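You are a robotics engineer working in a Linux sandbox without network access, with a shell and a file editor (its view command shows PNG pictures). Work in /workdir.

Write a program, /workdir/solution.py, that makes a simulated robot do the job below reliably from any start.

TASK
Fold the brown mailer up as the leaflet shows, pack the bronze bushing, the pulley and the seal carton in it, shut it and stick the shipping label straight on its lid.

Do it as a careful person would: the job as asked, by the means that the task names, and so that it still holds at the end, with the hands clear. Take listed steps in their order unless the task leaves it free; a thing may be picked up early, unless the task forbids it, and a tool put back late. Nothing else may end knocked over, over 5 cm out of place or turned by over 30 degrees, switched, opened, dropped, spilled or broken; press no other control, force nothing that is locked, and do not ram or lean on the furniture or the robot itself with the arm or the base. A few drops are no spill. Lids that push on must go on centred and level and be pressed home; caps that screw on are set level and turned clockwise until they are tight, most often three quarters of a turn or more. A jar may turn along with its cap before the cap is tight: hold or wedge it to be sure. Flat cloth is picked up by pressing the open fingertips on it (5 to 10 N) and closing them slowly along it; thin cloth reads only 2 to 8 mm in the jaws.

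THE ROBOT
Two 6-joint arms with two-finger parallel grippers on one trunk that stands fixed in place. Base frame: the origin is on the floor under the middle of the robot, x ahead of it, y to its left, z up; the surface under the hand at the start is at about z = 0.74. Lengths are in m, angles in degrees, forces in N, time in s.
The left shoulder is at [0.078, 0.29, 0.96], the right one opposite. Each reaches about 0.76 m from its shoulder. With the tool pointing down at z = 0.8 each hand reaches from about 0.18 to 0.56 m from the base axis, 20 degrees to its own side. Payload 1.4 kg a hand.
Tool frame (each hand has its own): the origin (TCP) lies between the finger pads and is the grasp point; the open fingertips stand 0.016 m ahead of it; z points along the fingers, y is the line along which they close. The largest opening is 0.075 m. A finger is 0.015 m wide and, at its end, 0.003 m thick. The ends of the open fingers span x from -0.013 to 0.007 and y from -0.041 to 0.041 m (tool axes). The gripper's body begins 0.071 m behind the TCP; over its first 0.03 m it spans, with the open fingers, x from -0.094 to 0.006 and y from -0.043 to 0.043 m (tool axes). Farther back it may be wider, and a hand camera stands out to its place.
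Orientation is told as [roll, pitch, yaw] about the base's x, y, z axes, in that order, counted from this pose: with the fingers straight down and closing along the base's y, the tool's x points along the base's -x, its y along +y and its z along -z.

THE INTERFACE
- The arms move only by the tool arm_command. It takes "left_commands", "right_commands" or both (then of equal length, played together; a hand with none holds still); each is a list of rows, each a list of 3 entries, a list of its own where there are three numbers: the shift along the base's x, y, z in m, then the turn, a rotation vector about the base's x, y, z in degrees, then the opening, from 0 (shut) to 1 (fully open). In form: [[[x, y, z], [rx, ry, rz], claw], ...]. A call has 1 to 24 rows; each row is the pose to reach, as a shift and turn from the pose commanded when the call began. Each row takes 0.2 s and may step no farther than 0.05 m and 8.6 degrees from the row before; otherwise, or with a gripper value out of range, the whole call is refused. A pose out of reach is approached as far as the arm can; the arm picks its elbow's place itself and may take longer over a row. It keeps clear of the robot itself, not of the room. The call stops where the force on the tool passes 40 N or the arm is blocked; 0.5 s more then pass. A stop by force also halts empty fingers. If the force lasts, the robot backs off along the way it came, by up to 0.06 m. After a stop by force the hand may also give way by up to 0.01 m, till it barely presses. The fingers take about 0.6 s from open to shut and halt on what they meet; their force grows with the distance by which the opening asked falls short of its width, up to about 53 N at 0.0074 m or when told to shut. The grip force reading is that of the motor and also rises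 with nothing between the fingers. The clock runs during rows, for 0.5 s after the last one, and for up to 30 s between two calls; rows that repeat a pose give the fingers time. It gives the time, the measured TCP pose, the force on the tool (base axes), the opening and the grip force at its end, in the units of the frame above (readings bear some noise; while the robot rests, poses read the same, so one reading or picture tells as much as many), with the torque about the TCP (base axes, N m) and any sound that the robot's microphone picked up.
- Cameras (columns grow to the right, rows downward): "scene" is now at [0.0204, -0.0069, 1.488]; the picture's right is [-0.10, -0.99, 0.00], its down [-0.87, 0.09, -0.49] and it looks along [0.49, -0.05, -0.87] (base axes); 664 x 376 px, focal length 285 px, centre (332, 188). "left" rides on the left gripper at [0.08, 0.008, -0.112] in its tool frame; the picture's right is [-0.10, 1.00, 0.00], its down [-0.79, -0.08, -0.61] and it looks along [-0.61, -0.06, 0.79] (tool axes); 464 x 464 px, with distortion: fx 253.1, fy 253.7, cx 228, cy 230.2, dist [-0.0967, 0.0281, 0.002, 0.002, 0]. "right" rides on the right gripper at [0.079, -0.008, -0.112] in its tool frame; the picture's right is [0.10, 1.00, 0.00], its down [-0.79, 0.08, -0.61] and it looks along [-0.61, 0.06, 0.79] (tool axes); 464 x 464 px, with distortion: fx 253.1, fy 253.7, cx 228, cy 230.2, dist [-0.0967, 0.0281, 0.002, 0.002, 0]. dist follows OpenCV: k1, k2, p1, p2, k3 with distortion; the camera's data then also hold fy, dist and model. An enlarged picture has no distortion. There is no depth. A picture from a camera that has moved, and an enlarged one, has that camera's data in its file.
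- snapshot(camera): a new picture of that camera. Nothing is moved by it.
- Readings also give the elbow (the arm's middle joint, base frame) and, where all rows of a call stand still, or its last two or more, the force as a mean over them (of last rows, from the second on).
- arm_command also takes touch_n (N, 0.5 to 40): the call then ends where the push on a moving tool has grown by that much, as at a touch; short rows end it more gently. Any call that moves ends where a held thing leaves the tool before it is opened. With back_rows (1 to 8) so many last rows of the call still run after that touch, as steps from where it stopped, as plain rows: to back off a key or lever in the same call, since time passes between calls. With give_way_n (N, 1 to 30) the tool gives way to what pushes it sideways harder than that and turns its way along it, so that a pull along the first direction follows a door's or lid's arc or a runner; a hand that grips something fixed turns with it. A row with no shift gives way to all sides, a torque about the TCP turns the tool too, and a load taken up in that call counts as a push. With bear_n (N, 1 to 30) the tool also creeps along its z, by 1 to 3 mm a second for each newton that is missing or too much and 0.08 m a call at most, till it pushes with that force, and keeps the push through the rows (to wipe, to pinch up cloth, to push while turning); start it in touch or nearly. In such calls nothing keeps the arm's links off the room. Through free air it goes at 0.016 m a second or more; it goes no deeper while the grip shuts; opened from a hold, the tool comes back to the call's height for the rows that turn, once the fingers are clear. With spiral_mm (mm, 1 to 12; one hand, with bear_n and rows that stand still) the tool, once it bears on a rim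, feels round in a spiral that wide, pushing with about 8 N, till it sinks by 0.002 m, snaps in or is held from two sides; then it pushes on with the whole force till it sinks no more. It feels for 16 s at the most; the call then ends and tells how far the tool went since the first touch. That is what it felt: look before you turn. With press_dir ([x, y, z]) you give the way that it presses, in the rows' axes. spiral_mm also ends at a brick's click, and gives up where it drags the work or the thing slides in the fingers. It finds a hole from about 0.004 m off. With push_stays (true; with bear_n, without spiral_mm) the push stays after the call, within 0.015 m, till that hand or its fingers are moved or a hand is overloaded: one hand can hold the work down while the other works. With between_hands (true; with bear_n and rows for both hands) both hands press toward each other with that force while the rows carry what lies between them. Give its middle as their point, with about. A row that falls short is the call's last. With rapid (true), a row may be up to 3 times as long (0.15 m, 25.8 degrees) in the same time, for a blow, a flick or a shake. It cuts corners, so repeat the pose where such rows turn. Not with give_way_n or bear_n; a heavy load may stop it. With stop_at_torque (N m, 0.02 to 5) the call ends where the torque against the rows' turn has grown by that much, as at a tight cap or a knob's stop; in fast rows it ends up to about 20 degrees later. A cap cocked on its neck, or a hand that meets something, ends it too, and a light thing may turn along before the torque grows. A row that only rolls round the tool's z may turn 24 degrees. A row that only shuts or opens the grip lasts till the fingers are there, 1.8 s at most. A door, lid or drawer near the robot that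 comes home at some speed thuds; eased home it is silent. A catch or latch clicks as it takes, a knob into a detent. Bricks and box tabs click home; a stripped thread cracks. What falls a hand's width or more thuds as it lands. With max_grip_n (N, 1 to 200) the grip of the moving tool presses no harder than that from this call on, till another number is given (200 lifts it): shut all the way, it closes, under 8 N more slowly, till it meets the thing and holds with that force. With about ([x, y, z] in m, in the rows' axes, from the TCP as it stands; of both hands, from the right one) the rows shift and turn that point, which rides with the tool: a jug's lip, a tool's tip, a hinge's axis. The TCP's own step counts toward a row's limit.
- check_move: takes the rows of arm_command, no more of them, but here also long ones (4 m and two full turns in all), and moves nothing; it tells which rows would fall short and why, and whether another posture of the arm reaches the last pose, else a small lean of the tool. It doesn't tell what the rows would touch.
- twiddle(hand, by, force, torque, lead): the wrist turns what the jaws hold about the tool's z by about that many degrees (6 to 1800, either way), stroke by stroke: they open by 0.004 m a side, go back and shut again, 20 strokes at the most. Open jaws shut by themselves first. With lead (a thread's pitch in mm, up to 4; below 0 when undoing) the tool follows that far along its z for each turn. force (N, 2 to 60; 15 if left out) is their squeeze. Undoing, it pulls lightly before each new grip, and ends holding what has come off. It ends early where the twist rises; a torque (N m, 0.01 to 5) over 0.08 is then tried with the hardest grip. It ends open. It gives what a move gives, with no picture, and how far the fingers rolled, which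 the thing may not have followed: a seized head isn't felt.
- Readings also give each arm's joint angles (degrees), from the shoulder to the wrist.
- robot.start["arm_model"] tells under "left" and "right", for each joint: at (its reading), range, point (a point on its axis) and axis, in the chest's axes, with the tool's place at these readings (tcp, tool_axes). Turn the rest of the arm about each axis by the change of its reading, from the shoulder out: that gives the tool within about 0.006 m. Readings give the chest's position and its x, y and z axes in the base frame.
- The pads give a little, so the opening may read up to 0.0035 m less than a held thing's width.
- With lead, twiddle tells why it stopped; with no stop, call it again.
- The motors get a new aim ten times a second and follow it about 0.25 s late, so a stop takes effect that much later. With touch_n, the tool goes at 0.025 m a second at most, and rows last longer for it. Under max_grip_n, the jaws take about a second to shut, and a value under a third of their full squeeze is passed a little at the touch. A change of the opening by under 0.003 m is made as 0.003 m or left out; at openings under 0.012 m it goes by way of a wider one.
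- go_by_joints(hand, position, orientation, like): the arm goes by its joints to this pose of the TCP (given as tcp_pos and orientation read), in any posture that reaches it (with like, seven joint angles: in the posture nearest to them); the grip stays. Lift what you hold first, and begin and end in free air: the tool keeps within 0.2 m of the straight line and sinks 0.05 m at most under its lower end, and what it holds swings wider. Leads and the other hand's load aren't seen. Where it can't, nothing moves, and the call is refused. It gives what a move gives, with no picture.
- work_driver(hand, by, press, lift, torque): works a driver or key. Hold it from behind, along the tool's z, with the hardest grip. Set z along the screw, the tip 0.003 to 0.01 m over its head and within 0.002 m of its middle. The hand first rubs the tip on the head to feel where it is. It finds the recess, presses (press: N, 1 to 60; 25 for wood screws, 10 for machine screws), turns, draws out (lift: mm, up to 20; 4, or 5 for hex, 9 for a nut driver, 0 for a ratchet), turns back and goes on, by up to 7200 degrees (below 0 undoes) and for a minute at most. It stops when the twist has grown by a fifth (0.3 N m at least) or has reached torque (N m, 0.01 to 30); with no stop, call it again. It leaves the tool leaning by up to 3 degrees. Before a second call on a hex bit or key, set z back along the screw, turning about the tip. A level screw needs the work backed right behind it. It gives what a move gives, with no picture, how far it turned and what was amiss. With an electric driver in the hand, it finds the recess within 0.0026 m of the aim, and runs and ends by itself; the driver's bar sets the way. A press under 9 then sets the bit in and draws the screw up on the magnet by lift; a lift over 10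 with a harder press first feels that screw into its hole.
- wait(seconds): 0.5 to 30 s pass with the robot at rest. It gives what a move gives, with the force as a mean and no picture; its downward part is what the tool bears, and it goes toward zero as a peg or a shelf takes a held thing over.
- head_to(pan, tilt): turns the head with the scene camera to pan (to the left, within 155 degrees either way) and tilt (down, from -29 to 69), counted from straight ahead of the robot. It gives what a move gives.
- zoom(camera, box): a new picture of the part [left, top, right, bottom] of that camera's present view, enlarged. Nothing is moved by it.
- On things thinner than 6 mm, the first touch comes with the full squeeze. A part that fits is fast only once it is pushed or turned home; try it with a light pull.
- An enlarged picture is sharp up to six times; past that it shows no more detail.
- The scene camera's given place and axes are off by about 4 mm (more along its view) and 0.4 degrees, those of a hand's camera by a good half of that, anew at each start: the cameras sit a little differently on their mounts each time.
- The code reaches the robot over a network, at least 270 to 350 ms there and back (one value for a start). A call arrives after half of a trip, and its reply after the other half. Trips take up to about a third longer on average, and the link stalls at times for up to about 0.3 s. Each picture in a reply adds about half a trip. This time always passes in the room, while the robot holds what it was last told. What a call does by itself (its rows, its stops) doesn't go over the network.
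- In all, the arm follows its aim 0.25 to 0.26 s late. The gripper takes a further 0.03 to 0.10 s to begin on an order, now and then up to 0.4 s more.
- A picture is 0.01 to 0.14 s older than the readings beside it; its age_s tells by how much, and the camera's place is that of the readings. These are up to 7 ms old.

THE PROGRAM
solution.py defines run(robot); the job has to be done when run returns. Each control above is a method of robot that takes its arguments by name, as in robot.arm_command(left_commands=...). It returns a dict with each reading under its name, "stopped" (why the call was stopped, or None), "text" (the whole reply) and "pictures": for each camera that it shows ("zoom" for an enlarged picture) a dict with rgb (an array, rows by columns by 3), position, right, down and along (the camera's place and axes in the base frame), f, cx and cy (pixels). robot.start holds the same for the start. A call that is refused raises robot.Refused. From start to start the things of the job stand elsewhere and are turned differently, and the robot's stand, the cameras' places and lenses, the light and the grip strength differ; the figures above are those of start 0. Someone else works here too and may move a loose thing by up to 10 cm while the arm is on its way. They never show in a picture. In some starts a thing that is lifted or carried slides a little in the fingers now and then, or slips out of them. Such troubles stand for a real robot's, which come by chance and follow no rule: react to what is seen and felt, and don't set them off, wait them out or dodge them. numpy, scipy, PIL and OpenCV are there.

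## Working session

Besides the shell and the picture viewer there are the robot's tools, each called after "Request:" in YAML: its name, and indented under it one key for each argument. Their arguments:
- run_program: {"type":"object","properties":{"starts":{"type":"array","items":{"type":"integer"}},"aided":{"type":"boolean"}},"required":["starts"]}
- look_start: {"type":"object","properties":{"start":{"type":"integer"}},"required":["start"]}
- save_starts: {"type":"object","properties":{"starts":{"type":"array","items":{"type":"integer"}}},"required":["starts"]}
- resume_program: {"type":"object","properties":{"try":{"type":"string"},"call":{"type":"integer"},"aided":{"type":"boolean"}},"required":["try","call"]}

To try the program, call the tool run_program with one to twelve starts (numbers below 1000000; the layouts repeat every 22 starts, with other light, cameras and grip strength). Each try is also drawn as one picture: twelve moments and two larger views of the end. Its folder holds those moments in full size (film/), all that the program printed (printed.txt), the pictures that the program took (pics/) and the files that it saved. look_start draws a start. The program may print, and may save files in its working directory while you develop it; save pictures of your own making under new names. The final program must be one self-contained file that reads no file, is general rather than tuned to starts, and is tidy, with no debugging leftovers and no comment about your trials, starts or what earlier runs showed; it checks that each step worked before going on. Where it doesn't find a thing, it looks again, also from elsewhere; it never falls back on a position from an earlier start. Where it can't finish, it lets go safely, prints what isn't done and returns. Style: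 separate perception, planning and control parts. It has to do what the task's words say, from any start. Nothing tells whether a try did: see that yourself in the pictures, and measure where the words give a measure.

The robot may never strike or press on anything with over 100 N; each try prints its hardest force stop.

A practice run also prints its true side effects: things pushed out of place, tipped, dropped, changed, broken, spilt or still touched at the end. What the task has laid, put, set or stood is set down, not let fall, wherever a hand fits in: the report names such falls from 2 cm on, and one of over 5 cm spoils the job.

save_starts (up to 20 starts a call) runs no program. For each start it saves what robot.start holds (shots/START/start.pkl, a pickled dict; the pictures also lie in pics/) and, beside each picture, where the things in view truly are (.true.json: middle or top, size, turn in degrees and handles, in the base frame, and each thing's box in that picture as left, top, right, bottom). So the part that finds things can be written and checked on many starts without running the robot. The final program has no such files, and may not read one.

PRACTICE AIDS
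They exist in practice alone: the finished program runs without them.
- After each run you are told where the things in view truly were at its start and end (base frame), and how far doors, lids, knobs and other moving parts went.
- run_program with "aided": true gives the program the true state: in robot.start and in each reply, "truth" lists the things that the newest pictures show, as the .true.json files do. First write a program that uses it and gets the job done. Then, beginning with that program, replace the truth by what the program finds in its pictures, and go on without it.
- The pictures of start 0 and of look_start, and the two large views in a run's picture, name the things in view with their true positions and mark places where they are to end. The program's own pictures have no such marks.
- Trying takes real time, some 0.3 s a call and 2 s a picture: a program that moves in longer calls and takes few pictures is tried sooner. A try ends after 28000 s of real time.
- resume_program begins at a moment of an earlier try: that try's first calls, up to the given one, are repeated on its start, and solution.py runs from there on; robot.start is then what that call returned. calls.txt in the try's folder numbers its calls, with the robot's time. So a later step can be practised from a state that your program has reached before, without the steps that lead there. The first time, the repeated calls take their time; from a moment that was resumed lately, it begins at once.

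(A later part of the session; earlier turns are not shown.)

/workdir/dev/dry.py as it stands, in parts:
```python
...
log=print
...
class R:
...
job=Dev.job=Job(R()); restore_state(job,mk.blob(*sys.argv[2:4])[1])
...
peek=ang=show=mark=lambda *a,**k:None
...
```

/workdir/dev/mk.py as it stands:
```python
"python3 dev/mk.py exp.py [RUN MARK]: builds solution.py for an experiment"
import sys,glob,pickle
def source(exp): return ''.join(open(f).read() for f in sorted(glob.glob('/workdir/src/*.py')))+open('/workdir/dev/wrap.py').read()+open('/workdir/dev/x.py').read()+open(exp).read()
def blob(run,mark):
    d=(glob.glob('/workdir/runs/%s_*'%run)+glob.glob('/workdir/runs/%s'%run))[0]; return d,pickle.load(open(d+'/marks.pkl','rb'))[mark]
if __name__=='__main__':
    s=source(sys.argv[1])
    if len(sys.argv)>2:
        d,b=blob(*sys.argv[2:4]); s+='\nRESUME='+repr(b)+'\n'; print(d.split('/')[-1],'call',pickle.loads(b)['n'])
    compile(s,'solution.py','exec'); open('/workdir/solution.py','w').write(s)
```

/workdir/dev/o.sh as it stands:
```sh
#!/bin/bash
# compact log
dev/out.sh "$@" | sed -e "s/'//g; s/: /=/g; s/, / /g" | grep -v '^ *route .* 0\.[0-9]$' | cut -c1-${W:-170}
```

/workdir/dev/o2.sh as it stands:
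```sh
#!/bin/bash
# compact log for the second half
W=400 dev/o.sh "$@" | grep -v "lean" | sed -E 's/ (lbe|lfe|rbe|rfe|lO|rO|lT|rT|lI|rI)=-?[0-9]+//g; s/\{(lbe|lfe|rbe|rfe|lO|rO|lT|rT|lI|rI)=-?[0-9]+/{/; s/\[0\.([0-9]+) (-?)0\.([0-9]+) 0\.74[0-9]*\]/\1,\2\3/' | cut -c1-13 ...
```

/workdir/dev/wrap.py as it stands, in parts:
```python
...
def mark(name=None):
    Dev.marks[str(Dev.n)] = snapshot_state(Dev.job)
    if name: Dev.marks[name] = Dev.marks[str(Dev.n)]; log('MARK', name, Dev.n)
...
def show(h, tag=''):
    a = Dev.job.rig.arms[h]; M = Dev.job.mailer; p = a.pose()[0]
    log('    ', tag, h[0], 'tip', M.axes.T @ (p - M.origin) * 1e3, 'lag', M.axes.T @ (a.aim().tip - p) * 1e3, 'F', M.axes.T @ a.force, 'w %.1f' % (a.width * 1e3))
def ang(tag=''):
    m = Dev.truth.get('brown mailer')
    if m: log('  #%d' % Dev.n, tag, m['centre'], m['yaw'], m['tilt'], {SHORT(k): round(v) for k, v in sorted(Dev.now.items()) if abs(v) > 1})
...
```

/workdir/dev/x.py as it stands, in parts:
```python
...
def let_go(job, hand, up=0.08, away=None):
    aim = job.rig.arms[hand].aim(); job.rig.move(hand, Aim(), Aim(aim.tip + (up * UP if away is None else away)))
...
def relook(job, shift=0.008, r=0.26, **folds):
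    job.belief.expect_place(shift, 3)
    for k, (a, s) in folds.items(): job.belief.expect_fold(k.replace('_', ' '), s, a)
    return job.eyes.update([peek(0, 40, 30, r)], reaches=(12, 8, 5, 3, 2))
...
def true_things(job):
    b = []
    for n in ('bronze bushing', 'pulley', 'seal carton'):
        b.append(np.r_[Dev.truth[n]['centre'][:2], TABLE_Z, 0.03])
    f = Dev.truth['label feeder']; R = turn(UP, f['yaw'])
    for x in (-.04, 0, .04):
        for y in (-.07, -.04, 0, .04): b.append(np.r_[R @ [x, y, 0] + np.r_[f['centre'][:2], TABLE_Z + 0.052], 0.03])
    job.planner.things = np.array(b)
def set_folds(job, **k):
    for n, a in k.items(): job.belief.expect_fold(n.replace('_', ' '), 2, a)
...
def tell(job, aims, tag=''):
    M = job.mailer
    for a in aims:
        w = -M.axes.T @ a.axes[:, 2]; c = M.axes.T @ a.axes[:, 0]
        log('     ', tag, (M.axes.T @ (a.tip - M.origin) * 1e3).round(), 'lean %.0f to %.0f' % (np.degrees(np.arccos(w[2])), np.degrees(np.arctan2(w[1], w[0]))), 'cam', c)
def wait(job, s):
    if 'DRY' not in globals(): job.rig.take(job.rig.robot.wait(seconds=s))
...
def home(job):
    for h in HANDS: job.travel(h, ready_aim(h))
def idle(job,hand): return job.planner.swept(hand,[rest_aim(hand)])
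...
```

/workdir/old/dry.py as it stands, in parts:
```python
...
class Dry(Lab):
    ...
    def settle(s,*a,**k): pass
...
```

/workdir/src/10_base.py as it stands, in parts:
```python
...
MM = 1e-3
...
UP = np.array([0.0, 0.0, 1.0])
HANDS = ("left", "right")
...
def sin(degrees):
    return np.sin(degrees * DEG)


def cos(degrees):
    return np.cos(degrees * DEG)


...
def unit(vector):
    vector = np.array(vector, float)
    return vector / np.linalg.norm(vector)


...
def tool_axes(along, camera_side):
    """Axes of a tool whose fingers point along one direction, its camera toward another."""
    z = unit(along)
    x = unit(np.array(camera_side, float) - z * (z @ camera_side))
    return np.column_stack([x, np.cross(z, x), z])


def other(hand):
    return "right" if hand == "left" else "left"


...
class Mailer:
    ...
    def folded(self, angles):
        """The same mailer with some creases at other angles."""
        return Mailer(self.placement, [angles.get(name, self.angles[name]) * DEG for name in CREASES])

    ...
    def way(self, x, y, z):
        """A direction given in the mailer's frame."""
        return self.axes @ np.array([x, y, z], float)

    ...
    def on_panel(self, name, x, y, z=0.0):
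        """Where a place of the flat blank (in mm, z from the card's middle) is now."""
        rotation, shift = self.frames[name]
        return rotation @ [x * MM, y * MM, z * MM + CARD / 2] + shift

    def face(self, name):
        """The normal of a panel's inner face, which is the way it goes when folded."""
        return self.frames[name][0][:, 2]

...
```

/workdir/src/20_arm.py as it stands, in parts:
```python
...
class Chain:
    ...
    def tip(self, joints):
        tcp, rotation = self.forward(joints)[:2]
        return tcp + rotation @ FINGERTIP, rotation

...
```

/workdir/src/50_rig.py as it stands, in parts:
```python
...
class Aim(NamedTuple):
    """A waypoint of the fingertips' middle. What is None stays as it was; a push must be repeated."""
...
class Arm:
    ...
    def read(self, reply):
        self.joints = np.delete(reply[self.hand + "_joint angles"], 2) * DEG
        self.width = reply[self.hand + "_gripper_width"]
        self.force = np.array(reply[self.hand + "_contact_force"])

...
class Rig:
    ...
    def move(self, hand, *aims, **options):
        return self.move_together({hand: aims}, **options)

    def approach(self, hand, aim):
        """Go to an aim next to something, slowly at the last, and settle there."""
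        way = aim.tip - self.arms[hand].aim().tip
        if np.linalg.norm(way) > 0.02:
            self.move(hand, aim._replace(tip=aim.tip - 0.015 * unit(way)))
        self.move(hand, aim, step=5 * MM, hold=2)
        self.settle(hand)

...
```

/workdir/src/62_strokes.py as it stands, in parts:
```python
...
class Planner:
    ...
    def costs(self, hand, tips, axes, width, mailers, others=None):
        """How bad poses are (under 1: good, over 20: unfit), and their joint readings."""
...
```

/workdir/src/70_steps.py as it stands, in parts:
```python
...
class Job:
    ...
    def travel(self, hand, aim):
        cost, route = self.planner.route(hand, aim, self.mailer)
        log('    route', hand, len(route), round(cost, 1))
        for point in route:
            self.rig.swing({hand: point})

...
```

```bash
cd /workdir && dev/o2.sh 3 440 all
```

```text
 #421 pic0 scene fit 0.66 [385.3 61.4] -92.7 {fw=90 bw=90 l=-11 tf=58 lW=94 rW=100}
MARK seen 421
rim 0.4 (-10 30 0 -1)
shut 0.02852682133314438
 hover r tip [81.4 -7.1 68. ] lag [ 5.7 -1.4 4.3] F [ 0.9 -0.6 0.8] w 0.0
 touch r tip [84.7 -7.7 64.2] lag [ 2.4 -0.8 0.1] F [ 0.5 -0.5 3.5] w 0.0
 press r tip [84.2 -6.6 64.5] lag [ 3. -1.9 2.8] F [ 0.6 -1. 13.4] w 0.0
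 l tip [ 19.7 57.1 196.1] lag [ 0. -1.5 3.2] F [-0.8 -0.8 0.6] w 0.0
MARK shutready 435
 #436 373,06 -93.0 0 {bw=91 fw=91 lW=95 l=18 rW=100 tf=72}
 l tip [ 19.9 -11.8 164.2] lag [ 0.6 -2.4 0.6] F [2.8 3.5 1.5] w 0.0
 #437 miss [ 1. -3. -1.] 373,06 -93.0 0 {bw=91 fw=91 lW=95 l=31 rW=100 tf=80}
 l tip [ 20.9 -32.1 142.9] lag [ 1.3 -2.6 -1.5] F [2.1 2.2 1.8] w 0.0
 #438 miss [ 2. -3. -2.] 373,06 -93.0 0 {bw=91 fw=91 lW=95 l=42 rW=100 tf=91}
 l tip [ 20.9 -43.1 122.1] lag [ 2.7 -4.4 -3.5] F [-0.8 -1.8 4.8] w 0.0
 #439 miss [ 2. 1. -0.] 373,06 -93.0 0 {bw=91 fw=91 lW=95 l=53 rW=100 tf=99}
 l tip [ 20.5 -49.6 103. ] lag [ 4.1 -2.4 -2.8] F [-0.1 -1.7 4.6] w 0.0
 #440 miss [ 0. -1. -1.] 376,06 -94.0 0 {bw=90 fw=91 lW=95 l=45 rW=100 tf=110}
 l tip [ 22.2 -45.8 93. ] lag [ 3.6 -3.7 -4.1] F [ 0.2 -2.7 4. ] w 0.0
 #441 miss [-8. -7. -3.] 376,06 -94.0 0 {bw=90 fw=91 lW=95 l=22 rW=100 tf=64}
 l tip [ 29.8 -39. 87.4] lag [ -4. -10.7 -6.9] F [-0.8 -1. 1.2] w 0.0
 #442 miss [-1. -4. -0.] 376,06 -94.0 0 {bw=90 fw=91 lW=95 l=22 rW=100 tf=64}
 l tip [ 22.8 -43.6 76.4] lag [ -2.3 -12.7 -6. ] F [1.2 0.3 1.5] w 0.0
 #443 miss [-1. -3. -2.] 376,06 -94.0 0 {bw=90 fw=91 lW=95 l=22 rW=100 tf=64}
 l tip [ 23.1 -46.9 72.4] lag [ -3. -14.4 -8.5] F [-1.2 0.1 1.1] w 0.0
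MARK entered 444
 #445 released 376,06 -94.0 0 {bw=90 fw=91 lW=95 l=22 rW=100 tf=64}
press 0.010296966367145579
 #449 376,06 -94.0 0 {fw=91 lW=95 l=24 rW=100 tf=110}
 l tip [ -5.5 -39.8 75.4] lag [ 6.5 14.9 7.1] F [-0.1 -0.6 3.7] w 0.0
 #450 376,06 -94.0 0 {fw=91 lW=95 l=32 rW=100 tf=115}
 l tip [ -5.5 -43.8 59.1] lag [ 7.3 15.3 9.5] F [-0.2 -1.1 3.4] w 0.0
 #451 376,06 -94.0 0 {fw=90 lW=95 l=34 rW=100 tf=115}
 l tip [ -5.2 -45.7 56.4] lag [ 7.1 16.8 9.4] F [-0.5 -1.4 8.2] w 0.0
 #452 376,06 -94.0 0 {fw=90 lW=95 l=34 rW=100 tf=115}
 #453 pressed 376,06 -94.0 0 {bw=89 fw=90 lW=95 l=16 rW=100 tf=68}
 #454 372,052 -98.0 0 {fw=90 lW=95 l=16 rW=100 tf=68}
 #458 pic3 scene fit 0.53 [385.3 61.4] -92.7 {fw=90 bw=90 l=88 tf=92 lW=94 rW=100}
MARK shut 458
 #459 372,052 -98.0 0 {fw=90 lW=95 l=16 rW=100 tf=68}
calls 459 real 92 s
/workdir/runs/072_start5 5
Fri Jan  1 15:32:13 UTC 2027
```

```bash
cd /workdir
cat >> dev/x.py <<'EOF'
def straddle(M, l, t, x, cam, side, nt=0, nl=0, r=39, s=54, back=0, width=None):
    m=M.folded({'lid':l,'tuck flap':t}); F=m.on_panel('tuck flap',x,214.2+r,-1.4); R=m.on_panel('lid',x,114.6+s,-1.4)
    if R[2]<F[2]: R=F+M.way(0,0.058,0)
    y=unit(R-F); X=M.way(1,0,0); z=np.cross(y,X); w=np.linalg.norm(R-F)
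    if width: F=R-width*y; w=width
    A=tool_axes(z*cos(side)-X*sin(side),cam*(X*cos(side)+z*sin(side)))
    return Aim((F+R)/2-back*A[:,2],A,w,nt*m.face('tuck flap')+nl*m.face('lid')),m
def shut(job, hands=HANDS):
    rig=job.rig; P=job.planner; M=job.mailer; l0,t0=M.angles['lid'],M.angles['tuck flap']
    S=[(l0,t0,0,0),(max(l0+12,5),t0+3,.5,0),(18,t0+10,1,0),(29,80,2,0),(37,90,2.8,0),(44,100,3.2,1),(50,108,3.5,2.5),(54,112,3.5,3),(59,112,3.5,3),(64,110,3.5,3)]
    G=[(h,x,cam,side) for h in hands for x in (0,) for cam in (-1,1) for side in (-20,-10,0,10,20)]
    def cost(g):
        A=[straddle(M,l0,t0,*g[1:],back=.03)]+[straddle(M,l,t,*g[1:]) for l,t,_,_ in S[::3]]
        return max(P.costs(g[0],a.tip[None]+0.004*UP,a.axes[None],a.width+.004,[m],idle(job,other(g[0])))[0][0] for a,m in A)+(g[3]/30)**2
    g=min(G,key=cost); h=g[0]; log('shut',g,cost(g)); aims=[straddle(M,l,t,*g[1:],nt,nl)[0] for l,t,nt,nl in S]; tell(job,aims[::3])
    job.travel(h,straddle(M,l0,t0,*g[1:],back=.03)[0]); rig.approach(h,straddle(M,l0,t0,*g[1:],back=.012)[0]); show(h); mark('shutready')
    rig.move(h,*aims[:3],step=10*MM,hold=1,may_slip=3); ang(); show(h)
    for a in aims[3:]: rig.move(h,a,step=8*MM,hold=1,may_slip=3); ang(); show(h)
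    peek(0,0,50,.15); mark('entered')
    for l,nl in ((66,3),(76,4),(86,5),(91,8)): rig.move(h,straddle(M,l,105,*g[1:],0,nl,width=0.07,r=39-(l-64)*1.2)[0],step=8*MM,hold=1,may_slip=3); ang(); show(h)
    wait(job,2); ang(); job.let_go(h); ang('pressed'); set_folds(job,lid=88,tuck_flap=92)
EOF
cat > dev/e28.py <<'EOF'
def exp(job):
    true_things(job)
    shut(job); home(job); relook(job); mark('shut'); wait(job,10); ang()
EOF
python3 dev/dry.py dev/e28.py 072 seen 2>&1 | cut -c1-150 | grep -v "route.* 0\.[0-9]$" | tail -20 ;  python3 dev/mk.py dev/e28.py 072 seen
```

```text
shut ('left', 0, 1, -20) 7.706119845305652
       [ -0.  71. 190.] lean 20 to -180 cam [ 0.9 -0.   0.3]
       [ -0.  -5. 140.] lean 20 to -180 cam [ 0.9 -0.   0.3]
       [ -0. -15.  96.] lean 22 to -159 cam [ 0.9 -0.   0.3]
       [ -0. -20.  79.] lean 30 to -133 cam [ 0.9 -0.1  0.3]
   ! 425 ['left'] 4 rows gap 292 margin 5 low 178 [array([ 23.2,  21.7, 105. ,  49.9,  72.6, 112.6])]
   ! 426 ['left'] 3 rows gap 292 margin 5 low 167 [array([ 23.5,  22.3, 108.9,  45.2,  72.6, 112.9])]
   ! 427 ['left'] 3 rows gap 294 margin 5 low 151 [array([ 23.6,  23.8, 111. ,  41.7,  72.7, 113. ])]
   ! 428 ['left'] 2 rows gap 296 margin 4 low 137 [array([ 25.1,  19.3, 120.9,  28.3,  75.9, 113.9])]
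   ! 429 ['left'] 2 rows gap 298 margin 4 low 127 [array([ 26.2,  17. , 127.2,  19.1,  78.2, 114.3])]
   ! 430 ['left'] 1 rows gap 301 margin 3 low 117 [array([ 27.3,  15.5, 133. ,  10.1,  80.5, 114.6])]
   ! 431 ['left'] 1 rows gap 304 margin 3 low 107 [array([ 28.3,  15. , 137.8,   1.9,  82.5, 114.7])]
   ! 432 ['left'] 2 rows gap 304 margin 3 low 105 [array([ 28.8,  14.8, 138.4,   3.7,  81.8, 115.5])]
   ! 433 ['left'] 2 rows gap 305 margin 2 low 100 [array([ 28.5,  16.5, 137.4,   5.4,  80.7, 115.8])]
   ! 434 ['left'] 1 rows gap 306 margin 2 low 97 [array([ 27.8,  18.9, 134.2,  10.2,  78.7, 115.8])]
   ! 435 ['left'] 1 rows gap 307 margin 2 low 95 [array([ 27.3,  20.5, 132.1,  13.1,  77.7, 115.7])]
   ! 436 ['left'] 7 rows gap 304 margin 2 low 96 [array([ 24.4,   5.3, 129.2,  31.5,  76.6, 112.8])]
ok 438
072_start5 call 421
```

```bash
cd /workdir && python3 - <<'EOF'
s=open('dev/x.py').read()
s=s.replace("    if R[2]<F[2]: R=F+M.way(0,0.058,0)\n","    least=np.interp(l,[0,40],[25,0])\n    if R[2]<F[2]+0.058*sin(least): R=F+0.058*M.way(0,cos(least),sin(least))\n")
s=s.replace("g=min(G,key=cost); h=g[0]; log('shut',g,cost(g));","log(sorted((round(cost(g),1),g) for g in G)[:5]); g=min(G,key=cost); h=g[0];")
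open('dev/x.py','w').write(s)
EOF
python3 dev/dry.py dev/e28.py 072 seen 2>&1 | sed 's/np.float64//g' | cut -c1-250 | grep -v "route.* 0\.[0-9]$" | tail -8 ;  python3 dev/mk.py dev/e28.py 072 seen
```

```text
[((1.2), ('left', 0, -1, 0)), ((1.4), ('left', 0, -1, -10)), ((1.4), ('right', 0, 1, 10)), ((2.2), ('left', 0, -1, -20)), ((2.2), ('right', 0, 1, 20))]
       [ -0.  69. 202.] lean 25 to -90 cam [-1.  0.  0.]
       [ -0.  -5. 143.] lean 7 to -90 cam [-1.  0. -0.]
       [ -0. -15.  96.] lean 8 to -90 cam [-1.  0.  0.]
       [ -0. -20.  79.] lean 23 to -90 cam [-1.  0. -0.]
ok 438
072_start5 call 421
```

Request:
resume_program:
  try: "072_start5"
  call: 421
  aided: true

```text
start 5: the program ran to its end; ended at 1106 s after 24 calls; force stops 0; side effects: none; picture: runs/073_start5/film.png
truly, at the start (base frame, m): brown mailer middle [0.353, 0.16, 0.741], turned -91.0 degrees; bronze bushing middle [0.293, 0.471, 0.749], turned 61.0 degrees; brown mailer inside top [0.357, 0.16, 0.743], turned -91.0 degrees; pulley middle [0.457, 0.446, 0.748], turned 45.0 degrees; seal carton middle [0.604, 0.357, 0.748], turned 109.0 degrees; shipping label middle [0.375, -0.267, 0.815], turned -94.0 degrees; label feeder middle [0.423, -0.27, 0.777], turned -94.0 degrees; brown mailer left front ear middle [0.274, 0.275, 0.741], turned to -0.0 degrees (shut 90.0, open 0.0); brown mailer left outer wall middle [0.356, 0.285, 0.741], turned to -0.0 degrees (shut 90.0, open 0.0); brown mailer left wall top middle [0.357, 0.32, 0.741], turned to -0.0 degrees (shut 90.0, open 0.0); brown mailer left inner wall middle [0.358, 0.354, 0.741], turned to -0.0 degrees (shut 90.0, open 0.0); brown mailer front wall middle [0.27, 0.162, 0.741], turned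 to 0.0 degrees (shut 90.0, open 0.0); brown mailer left back ear middle [0.437, 0.271, 0.741], turned to 0.0 degrees (shut 90.0, open 0.0); brown mailer back wall middle [0.436, 0.158, 0.741], turned to -0.0 degrees (shut 90.0, open 0.0); brown mailer right front ear middle [0.269, 0.05, 0.741], turned to -0.0 degrees (shut 90.0, open 0.0); brown mailer left lid wing middle [0.52, 0.261, 0.741], turned to 0.0 degrees (shut 90.0, open 0.0)
truly, at the end (base frame, m): brown mailer middle [0.462, 0.057, 0.741], turned -93.0 degrees; bronze bushing middle [0.293, 0.471, 0.749], turned 61.0 degrees; brown mailer inside top [0.466, 0.057, 0.743], turned -93.0 degrees; pulley middle [0.457, 0.446, 0.748], turned 45.0 degrees; seal carton middle [0.604, 0.357, 0.748], turned 109.0 degrees; shipping label middle [0.375, -0.267, 0.815], turned -94.0 degrees; label feeder middle [0.423, -0.27, 0.777], turned -94.0 degrees; brown mailer left lid wing middle [0.472, 0.136, 0.833], turned to 95.1 degrees (shut 90.0, open 0.0); brown mailer left wall top middle [0.467, 0.147, 0.805], turned to 87.8 degrees (shut 90.0, open 0.0); brown mailer tuck flap middle [0.432, 0.058, 0.881], turned to 68.1 degrees (shut 90.0, open 0.0); brown mailer left outer wall middle [0.467, 0.15, 0.773], turned to 89.6 degrees (shut 90.0, open 0.0); brown mailer left inner wall middle [0.467, 0.143, 0.774], turned to 91.6 degrees (shut 90.0, open 0.0); brown mailer front wall middle [0.411, 0.06, 0.773], turned to 90.5 degrees (shut 90.0, open 0.0); brown mailer lid middle [0.487, 0.056, 0.846], turned to 34.8 degrees (shut 90.0, open 0.0); brown mailer right wall top middle [0.458, -0.033, 0.805], turned to 84.0 degrees (shut 90.0, open 0.0); brown mailer right lid wing middle [0.464, -0.021, 0.833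], turned to 100.2 degrees (shut 90.0, open 0.0)
truly, parts that move: brown mailer left front ear turns from 90 (shut) to 0 (open) degrees: -0 at the start, -0 to -0 on the way, -0 at the end; brown mailer left outer wall turns from 90 (shut) to 0 (open) degrees: -0 at the start, -0 to 89.6 on the way, 89.6 at the end; brown mailer left wall top turns from 90 (shut) to 0 (open) degrees: -0 at the start, -0 to 87.8 on the way, 87.8 at the end; brown mailer left inner wall turns from 90 (shut) to 0 (open) degrees: -0 at the start, -0 to 91.6 on the way, 91.6 at the end; brown mailer front wall turns from 90 (shut) to 0 (open) degrees: 0 at the start, 0 to 90.8 on the way, 90.5 at the end; brown mailer left back ear turns from 90 (shut) to 0 (open) degrees: 0 at the start, 0 to 0 on the way, 0 at the end; brown mailer back wall turns from 90 (shut) to 0 (open) degrees: -0 at the start, -0 to 89.9 on the way, 89.9 at the end; brown mailer right front ear turns from 90 (shut) to 0 (open) degrees: -0 at the start, -0 to -0 on the way, -0 at the end
```

```bash
cd /workdir && dev/o2.sh 2 600 all
```

```text
[(np.float64(1.2) (left 0 -1 0)) (np.float64(1.4) (left 0 -1 -10)) (np.float64(1.4) (right 0 1 10)) (np.float64(2.2) (left 0 -1 -2
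 l tip [ 0.4 63.5 211.7] lag [-0.5 -0. 1.1] F [1.2 0.2 1.4] w 58.0
MARK shutready 426
 #427 374,06 -93.0 0 {bw=90 fw=91 lW=95 l=-8 rW=100 tf=68}
 l tip [ -0.3 11.9 173.2] lag [ 0.3 -1.7 -3.1] F [-2.9 -2.3 0.4] w 58.1
 #428 374,06 -93.0 0 {bw=90 fw=91 lW=95 l=-5 rW=100 tf=113}
 l tip [ -0.1 3.4 153.2] lag [ 0.1 -8.6 -9.8] F [-2.4 -3. 4.1] w 58.1
 #429 [0.381 0.06 0.767] -93.0 31 {fw=91 lW=95 l=41 rW=100 tf=115}
 l tip [ 0.6 9.7 135.6] lag [ -0.6 -21. -13.2] F [-1.3 -1.8 4.9] w 58.1
 #430 [0.391 0.06 0.778] -93.0 47 {fw=91 lW=95 l=61 rW=100 tf=115}
 l tip [ 2.3 4.5 112.2] lag [ -2.3 -17.1 -7.1] F [ 0.3 -0.5 5.2] w 58.0
 #431 [0.387 0.06 0.774] -93.0 40 {fw=90 lW=95 l=67 rW=100 tf=115}
 l tip [ 2. -8.1 99.9] lag [-2. -6.6 -3.6] F [3. 1.4 4.9] w 51.9
 #432 462,057 -93.0 0 {fw=90 lW=95 l=35 rW=100 tf=70}
 l tip [ 1.9 -11.2 92. ] lag [-1.9 -4.3 -0.8] F [0.9 0.7 0.3] w 48.8
 #433 462,057 -93.0 0 {fw=90 lW=95 l=35 rW=100 tf=68}
 l tip [ -2.6 -17.1 75.7] lag [ 2.6 -0.5 9.6] F [ 1.6 2. -1.7] w 48.8
 #434 462,057 -93.0 0 {fw=90 lW=95 l=35 rW=100 tf=68}
 l tip [ -1.8 -17.8 71.6] lag [ 1.8 -2. 7.7] F [ 2.2 2.6 -1.3] w 51.9
MARK entered 435
 #436 462,057 -93.0 0 {fw=90 lW=95 l=35 rW=100 tf=68}
 l tip [ -7.5 -44.8 62.3] lag [ 7.5 15. 12.8] F [ 1. 1.8 -0.6] w 69.7
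 #437 462,057 -93.0 0 {fw=90 lW=95 l=35 rW=100 tf=68}
 l tip [ -4.9 -50.6 54.8] lag [ 4.9 16.9 13. ] F [-2.4 -2.7 0.3] w 69.7
 #438 462,057 -93.0 0 {fw=90 lW=95 l=35 rW=100 tf=68}
 l tip [ -2.6 -50.2 48.1] lag [ 2.6 14.1 13. ] F [-2.3 -2.6 0. ] w 69.7
 #439 462,057 -93.0 0 {fw=90 lW=95 l=35 rW=100 tf=68}
 l tip [ -1.3 -52.7 40.4] lag [ 1.3 16.1 17.4] F [-2.3 -2.5 0.3] w 69.7
 #440 462,057 -93.0 0 {fw=90 lW=95 l=35 rW=100 tf=68}
 #441 pressed 462,057 -93.0 0 {fw=90 lW=95 l=35 rW=100 tf=68}
 #444 pic1 scene fit 0.03 [385.3 61.4] -92.7 {fw=90 bw=90 l=88 tf=92 lW=94 rW=100}
MARK shut 444
 #445 462,057 -93.0 0 {fw=90 lW=95 l=35 rW=100 tf=68}
calls 445 real 43 s
/workdir/runs/073_start5 3
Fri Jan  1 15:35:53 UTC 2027
```

```bash
cd /workdir && python3 - <<'EOF'
s=open('dev/x.py').read()
s=s.replace("least=np.interp(l,[0,40],[25,0])","least=np.interp(l,[0,30],[10,0])")
s=s.replace("def straddle(M, l, t, x, cam, side, nt=0, nl=0, r=39, s=54, back=0, width=None):\n","def straddle(M, l, t, x, cam, side, nt=0, nl=0, r=None, s=54, back=0, width=None):\n    r=np.interp(l,[0,30],[24,36]) if r is None else r\n")
s=s.replace("log(sorted((round(cost(g),1),g) for g in G)[:5]); g=min(G,key=cost); h=g[0];","g=min(G,key=cost); h=g[0]; log('shut',g,cost(g));")
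s=s.replace("    rig.move(h,*aims[:3],step=10*MM,hold=1,may_slip=3); ang(); show(h)\n    for a in aims[3:]:","    rig.move(h,*aims[:2],step=10*MM,hold=1,may_slip=3); ang(); show(h)\n    for a in aims[2:]:")
s=s.replace("back=.03)","back=.025)")
open('dev/x.py','w').write(s)
EOF
python3 dev/dry.py dev/e28.py 072 seen 2>&1 | sed 's/np.float64//g' | cut -c1-250 | grep -v "route.* 0\.[0-9]$" | tail -8 ;  python3 dev/mk.py dev/e28.py 072 seen
```

```text
shut ('left', 0, -1, -10) 0.2726660626630877
       [ -0.  82. 185.] lean 14 to -135 cam [-1.   0.  -0.2]
       [ -0.  -2. 141.] lean 10 to -178 cam [-1.   0.  -0.2]
       [ -0. -14.  98.] lean 11 to -153 cam [-1.   0.  -0.2]
       [ -0. -20.  81.] lean 22 to -117 cam [-1.   0.1 -0.2]
ok 439
072_start5 call 421
```

Request:
resume_program:
  try: "072_start5"
  call: 421
  aided: true

```text
start 5: the program ran to its end; ended at 1105 s after 22 calls; force stops 0; side effects: mp box lid is still touched; mp box flap is still touched; picture: runs/074_start5/film.png
truly, at the start (base frame, m): brown mailer middle [0.353, 0.16, 0.741], turned -91.0 degrees; bronze bushing middle [0.293, 0.471, 0.749], turned 61.0 degrees; brown mailer inside top [0.357, 0.16, 0.743], turned -91.0 degrees; pulley middle [0.457, 0.446, 0.748], turned 45.0 degrees; seal carton middle [0.604, 0.357, 0.748], turned 109.0 degrees; shipping label middle [0.375, -0.267, 0.815], turned -94.0 degrees; label feeder middle [0.423, -0.27, 0.777], turned -94.0 degrees; brown mailer left front ear middle [0.274, 0.275, 0.741], turned to -0.0 degrees (shut 90.0, open 0.0); brown mailer left outer wall middle [0.356, 0.285, 0.741], turned to -0.0 degrees (shut 90.0, open 0.0); brown mailer left wall top middle [0.357, 0.32, 0.741],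 turned to -0.0 degrees (shut 90.0, open 0.0); brown mailer left inner wall middle [0.358, 0.354, 0.741], turned to -0.0 degrees (shut 90.0, open 0.0); brown mailer front wall middle [0.27, 0.162, 0.741], turned to 0.0 degrees (shut 90.0, open 0.0); brown mailer left back ear middle [0.437, 0.271, 0.741], turned to 0.0 degrees (shut 90.0, open 0.0); brown mailer back wall middle [0.436, 0.158, 0.741], turned to -0.0 degrees (shut 90.0, open 0.0); brown mailer right front ear middle [0.269, 0.05, 0.741], turned to -0.0 degrees (shut 90.0, open 0.0); brown mailer left lid wing middle [0.52, 0.261, 0.741], turned to 0.0 degrees (shut 90.0, open 0.0)
truly, at the end (base frame, m): brown mailer middle [0.272, 0.273, 0.825], turned 2.0 degrees; bronze bushing middle [0.293, 0.471, 0.749], turned 61.0 degrees; brown mailer inside top [0.272, 0.277, 0.824], turned 2.0 degrees; pulley middle [0.457, 0.446, 0.748], turned 45.0 degrees; seal carton middle [0.604, 0.357, 0.748], turned 109.0 degrees; shipping label middle [0.375, -0.267, 0.815], turned -94.0 degrees; brown mailer tuck flap middle [0.294, 0.319, 0.958], turned to 93.4 degrees (shut 90.0, open 0.0); brown mailer lid middle [0.285, 0.346, 0.911], turned to 22.4 degrees (shut 90.0, open 0.0); brown mailer left lid wing middle [0.207, 0.321, 0.924], turned to 95.0 degrees (shut 90.0, open 0.0); brown mailer right lid wing middle [0.362, 0.326, 0.898], turned to 100.2 degrees (shut 90.0, open 0.0); brown mailer left wall top middle [0.192, 0.296, 0.897], turned to 87.8 degrees (shut 90.0, open 0.0); brown mailer front wall middle [0.282, 0.239, 0.873], turned to 90.6 degrees (shut 90.0, open 0.0); brown mailer right wall top middle [0.37, 0.301, 0.867], turned to 83.9 degrees (shut 90.0, open 0.0); brown mailer back wall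 middle [0.272, 0.333, 0.833], turned to 90.4 degrees (shut 90.0, open 0.0); brown mailer right inner wall middle [0.362, 0.289, 0.84], turned to 95.4 degrees (shut 90.0, open 0.0); brown mailer left outer wall middle [0.185, 0.283, 0.869], turned to 89.6 degrees (shut 90.0, open 0.0)
truly, parts that move: brown mailer left front ear turns from 90 (shut) to 0 (open) degrees: -0 at the start, -0 to -0 on the way, -0 at the end; brown mailer left outer wall turns from 90 (shut) to 0 (open) degrees: -0 at the start, -0 to 89.6 on the way, 89.6 at the end; brown mailer left wall top turns from 90 (shut) to 0 (open) degrees: -0 at the start, -0 to 87.8 on the way, 87.8 at the end; brown mailer left inner wall turns from 90 (shut) to 0 (open) degrees: -0 at the start, -0 to 91.6 on the way, 91.6 at the end; brown mailer front wall turns from 90 (shut) to 0 (open) degrees: 0 at the start, 0 to 91.2 on the way, 90.6 at the end; brown mailer left back ear turns from 90 (shut) to 0 (open) degrees: 0 at the start, 0 to 0 on the way, 0 at the end; brown mailer back wall turns from 90 (shut) to 0 (open) degrees: -0 at the start, -0 to 91.2 on the way, 90.4 at the end; brown mailer right front ear turns from 90 (shut) to 0 (open) degrees: -0 at the start, -0 to -0 on the way, -0 at the end
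```

```bash
cd /workdir && dev/o2.sh 2 600 all
```

```text
shut (left 0 -1 -10) 0.2726660626630877
 l tip [ -1.6 79. 195.7] lag [-0.5 0.8 0.5] F [0.2 0.1 1.3] w 58.1
MARK shutready 423
 #424 366,061 -92.0 0 {bw=91 fw=91 lW=95 rW=100 tf=74}
 l tip [ -0.3 48. 179.8] lag [ 0.2 0.4 -0.2] F [2.4 4.4 1.7] w 58.0
 #425 366,061 -92.0 0 {bw=91 fw=91 lW=95 l=15 rW=100 tf=77}
 l tip [ -0.1 20.1 165.8] lag [ 0.1 -1.3 -1.1] F [1.9 3.6 2.4] w 58.0
 #426 366,061 -92.0 0 {bw=91 fw=91 lW=95 l=32 rW=100 tf=84}
 l tip [ -0.1 -3.6 142.7] lag [ 0.1 1.8 -1.4] F [1.5 2.5 3.7] w 58.1
 #427 37,061 -92.0 0 {bw=91 fw=91 lW=95 l=39 rW=100 tf=94}
 l tip [ 1.4 -8.8 128.3] lag [-1.5 -0.1 -5.1] F [1.9 0.9 2.7] w 58.1
 #428 383,06 -91.0 0 {bw=91 fw=91 lW=95 l=40 rW=100 tf=100}
 l tip [ 2.7 -6.6 110.1] lag [-2.7 -4.2 -2.5] F [ 0. -0.8 4.3] w 58.1
 #429 384,059 -91.0 0 {bw=91 fw=91 lW=95 l=47 rW=100 tf=112}
 l tip [ 2.6 -5.2 101.4] lag [-2.6 -8.9 -3.7] F [2.4 1.8 3.1] w 49.6
 #430 385,06 -91.0 0 {bw=91 fw=91 lW=95 l=52 rW=100 tf=115}
 l tip [ 1.9 -5.2 96.3] lag [-1.9 -9.9 -3.6] F [2.1 1.6 3.6] w 47.1
 #431 385,06 -91.0 0 {bw=91 fw=91 lW=95 l=56 rW=100 tf=115}
 l tip [ 3.1 -8. 91. ] lag [-3.1 -9.4 -4.3] F [1.6 1.3 2.2] w 47.1
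 #432 387,06 -91.0 0 {bw=91 fw=91 lW=95 l=61 rW=100 tf=114}
 l tip [ 2.3 -9. 84.4] lag [ -2.3 -10.7 -3.7] F [1.4 1.8 0. ] w 48.6
MARK entered 433
 #434 378,061 -91.0 0 {bw=91 fw=90 lW=95 l=56 rW=100 tf=104}
 l tip [ 2. -20.4 81.5] lag [-2. -9.4 -6.4] F [1.9 3.2 3.3] w 68.2
 #435 378,061 -91.0 0 {bw=91 fw=90 lW=95 l=56 rW=100 tf=103}
 l tip [ 0.5 -20.7 81.6] lag [ -0.6 -12.9 -13.8] F [-2. -3.3 9.2] w 68.4
 #436 378,061 -91.0 0 {bw=91 fw=90 lW=95 l=56 rW=100 tf=103}
 l tip [ 0. -18.7 81.6] lag [ -0. -17.4 -20.5] F [-2.7 -4.4 13.5] w 68.2
 #437 378,061 -91.0 0 {bw=91 fw=91 lW=95 l=56 rW=100 tf=104}
 l tip [ 0.6 -16.5 81.3] lag [ -0.6 -20.2 -23.4] F [-2.2 -5.1 17.9] w 68.8
 #438 378,061 -91.0 0 {bw=91 fw=91 lW=95 l=56 rW=100 tf=104}
 #439 pressed 359,07 -92.0 0 {bw=91 fw=91 lW=95 l=32 rW=100 tf=67}
 #442 pic1 scene fit 0.01 [385.3 61.4] -92.7 {fw=90 bw=90 l=88 tf=92 lW=94 rW=100}
MARK shut 442
 #443 [0.272 0.273 0.825] 2.0 25 {bw=90 fw=91 lW=95 l=22 rW=100 tf=93}
calls 443 real 59 s
/workdir/runs/074_start5 3
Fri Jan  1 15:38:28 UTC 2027
```

```bash
cd /workdir; wc -l src/*.py dev/x.py dev/wrap.py
```

```text
  243 src/10_base.py
  164 src/20_arm.py
  129 src/30_belief.py
  185 src/35_edges.py
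  253 src/50_rig.py
   41 src/55_eyes.py
   82 src/60_plans.py
  173 src/62_strokes.py
   88 src/70_steps.py
  342 dev/x.py
   69 dev/wrap.py
 1769 total
```

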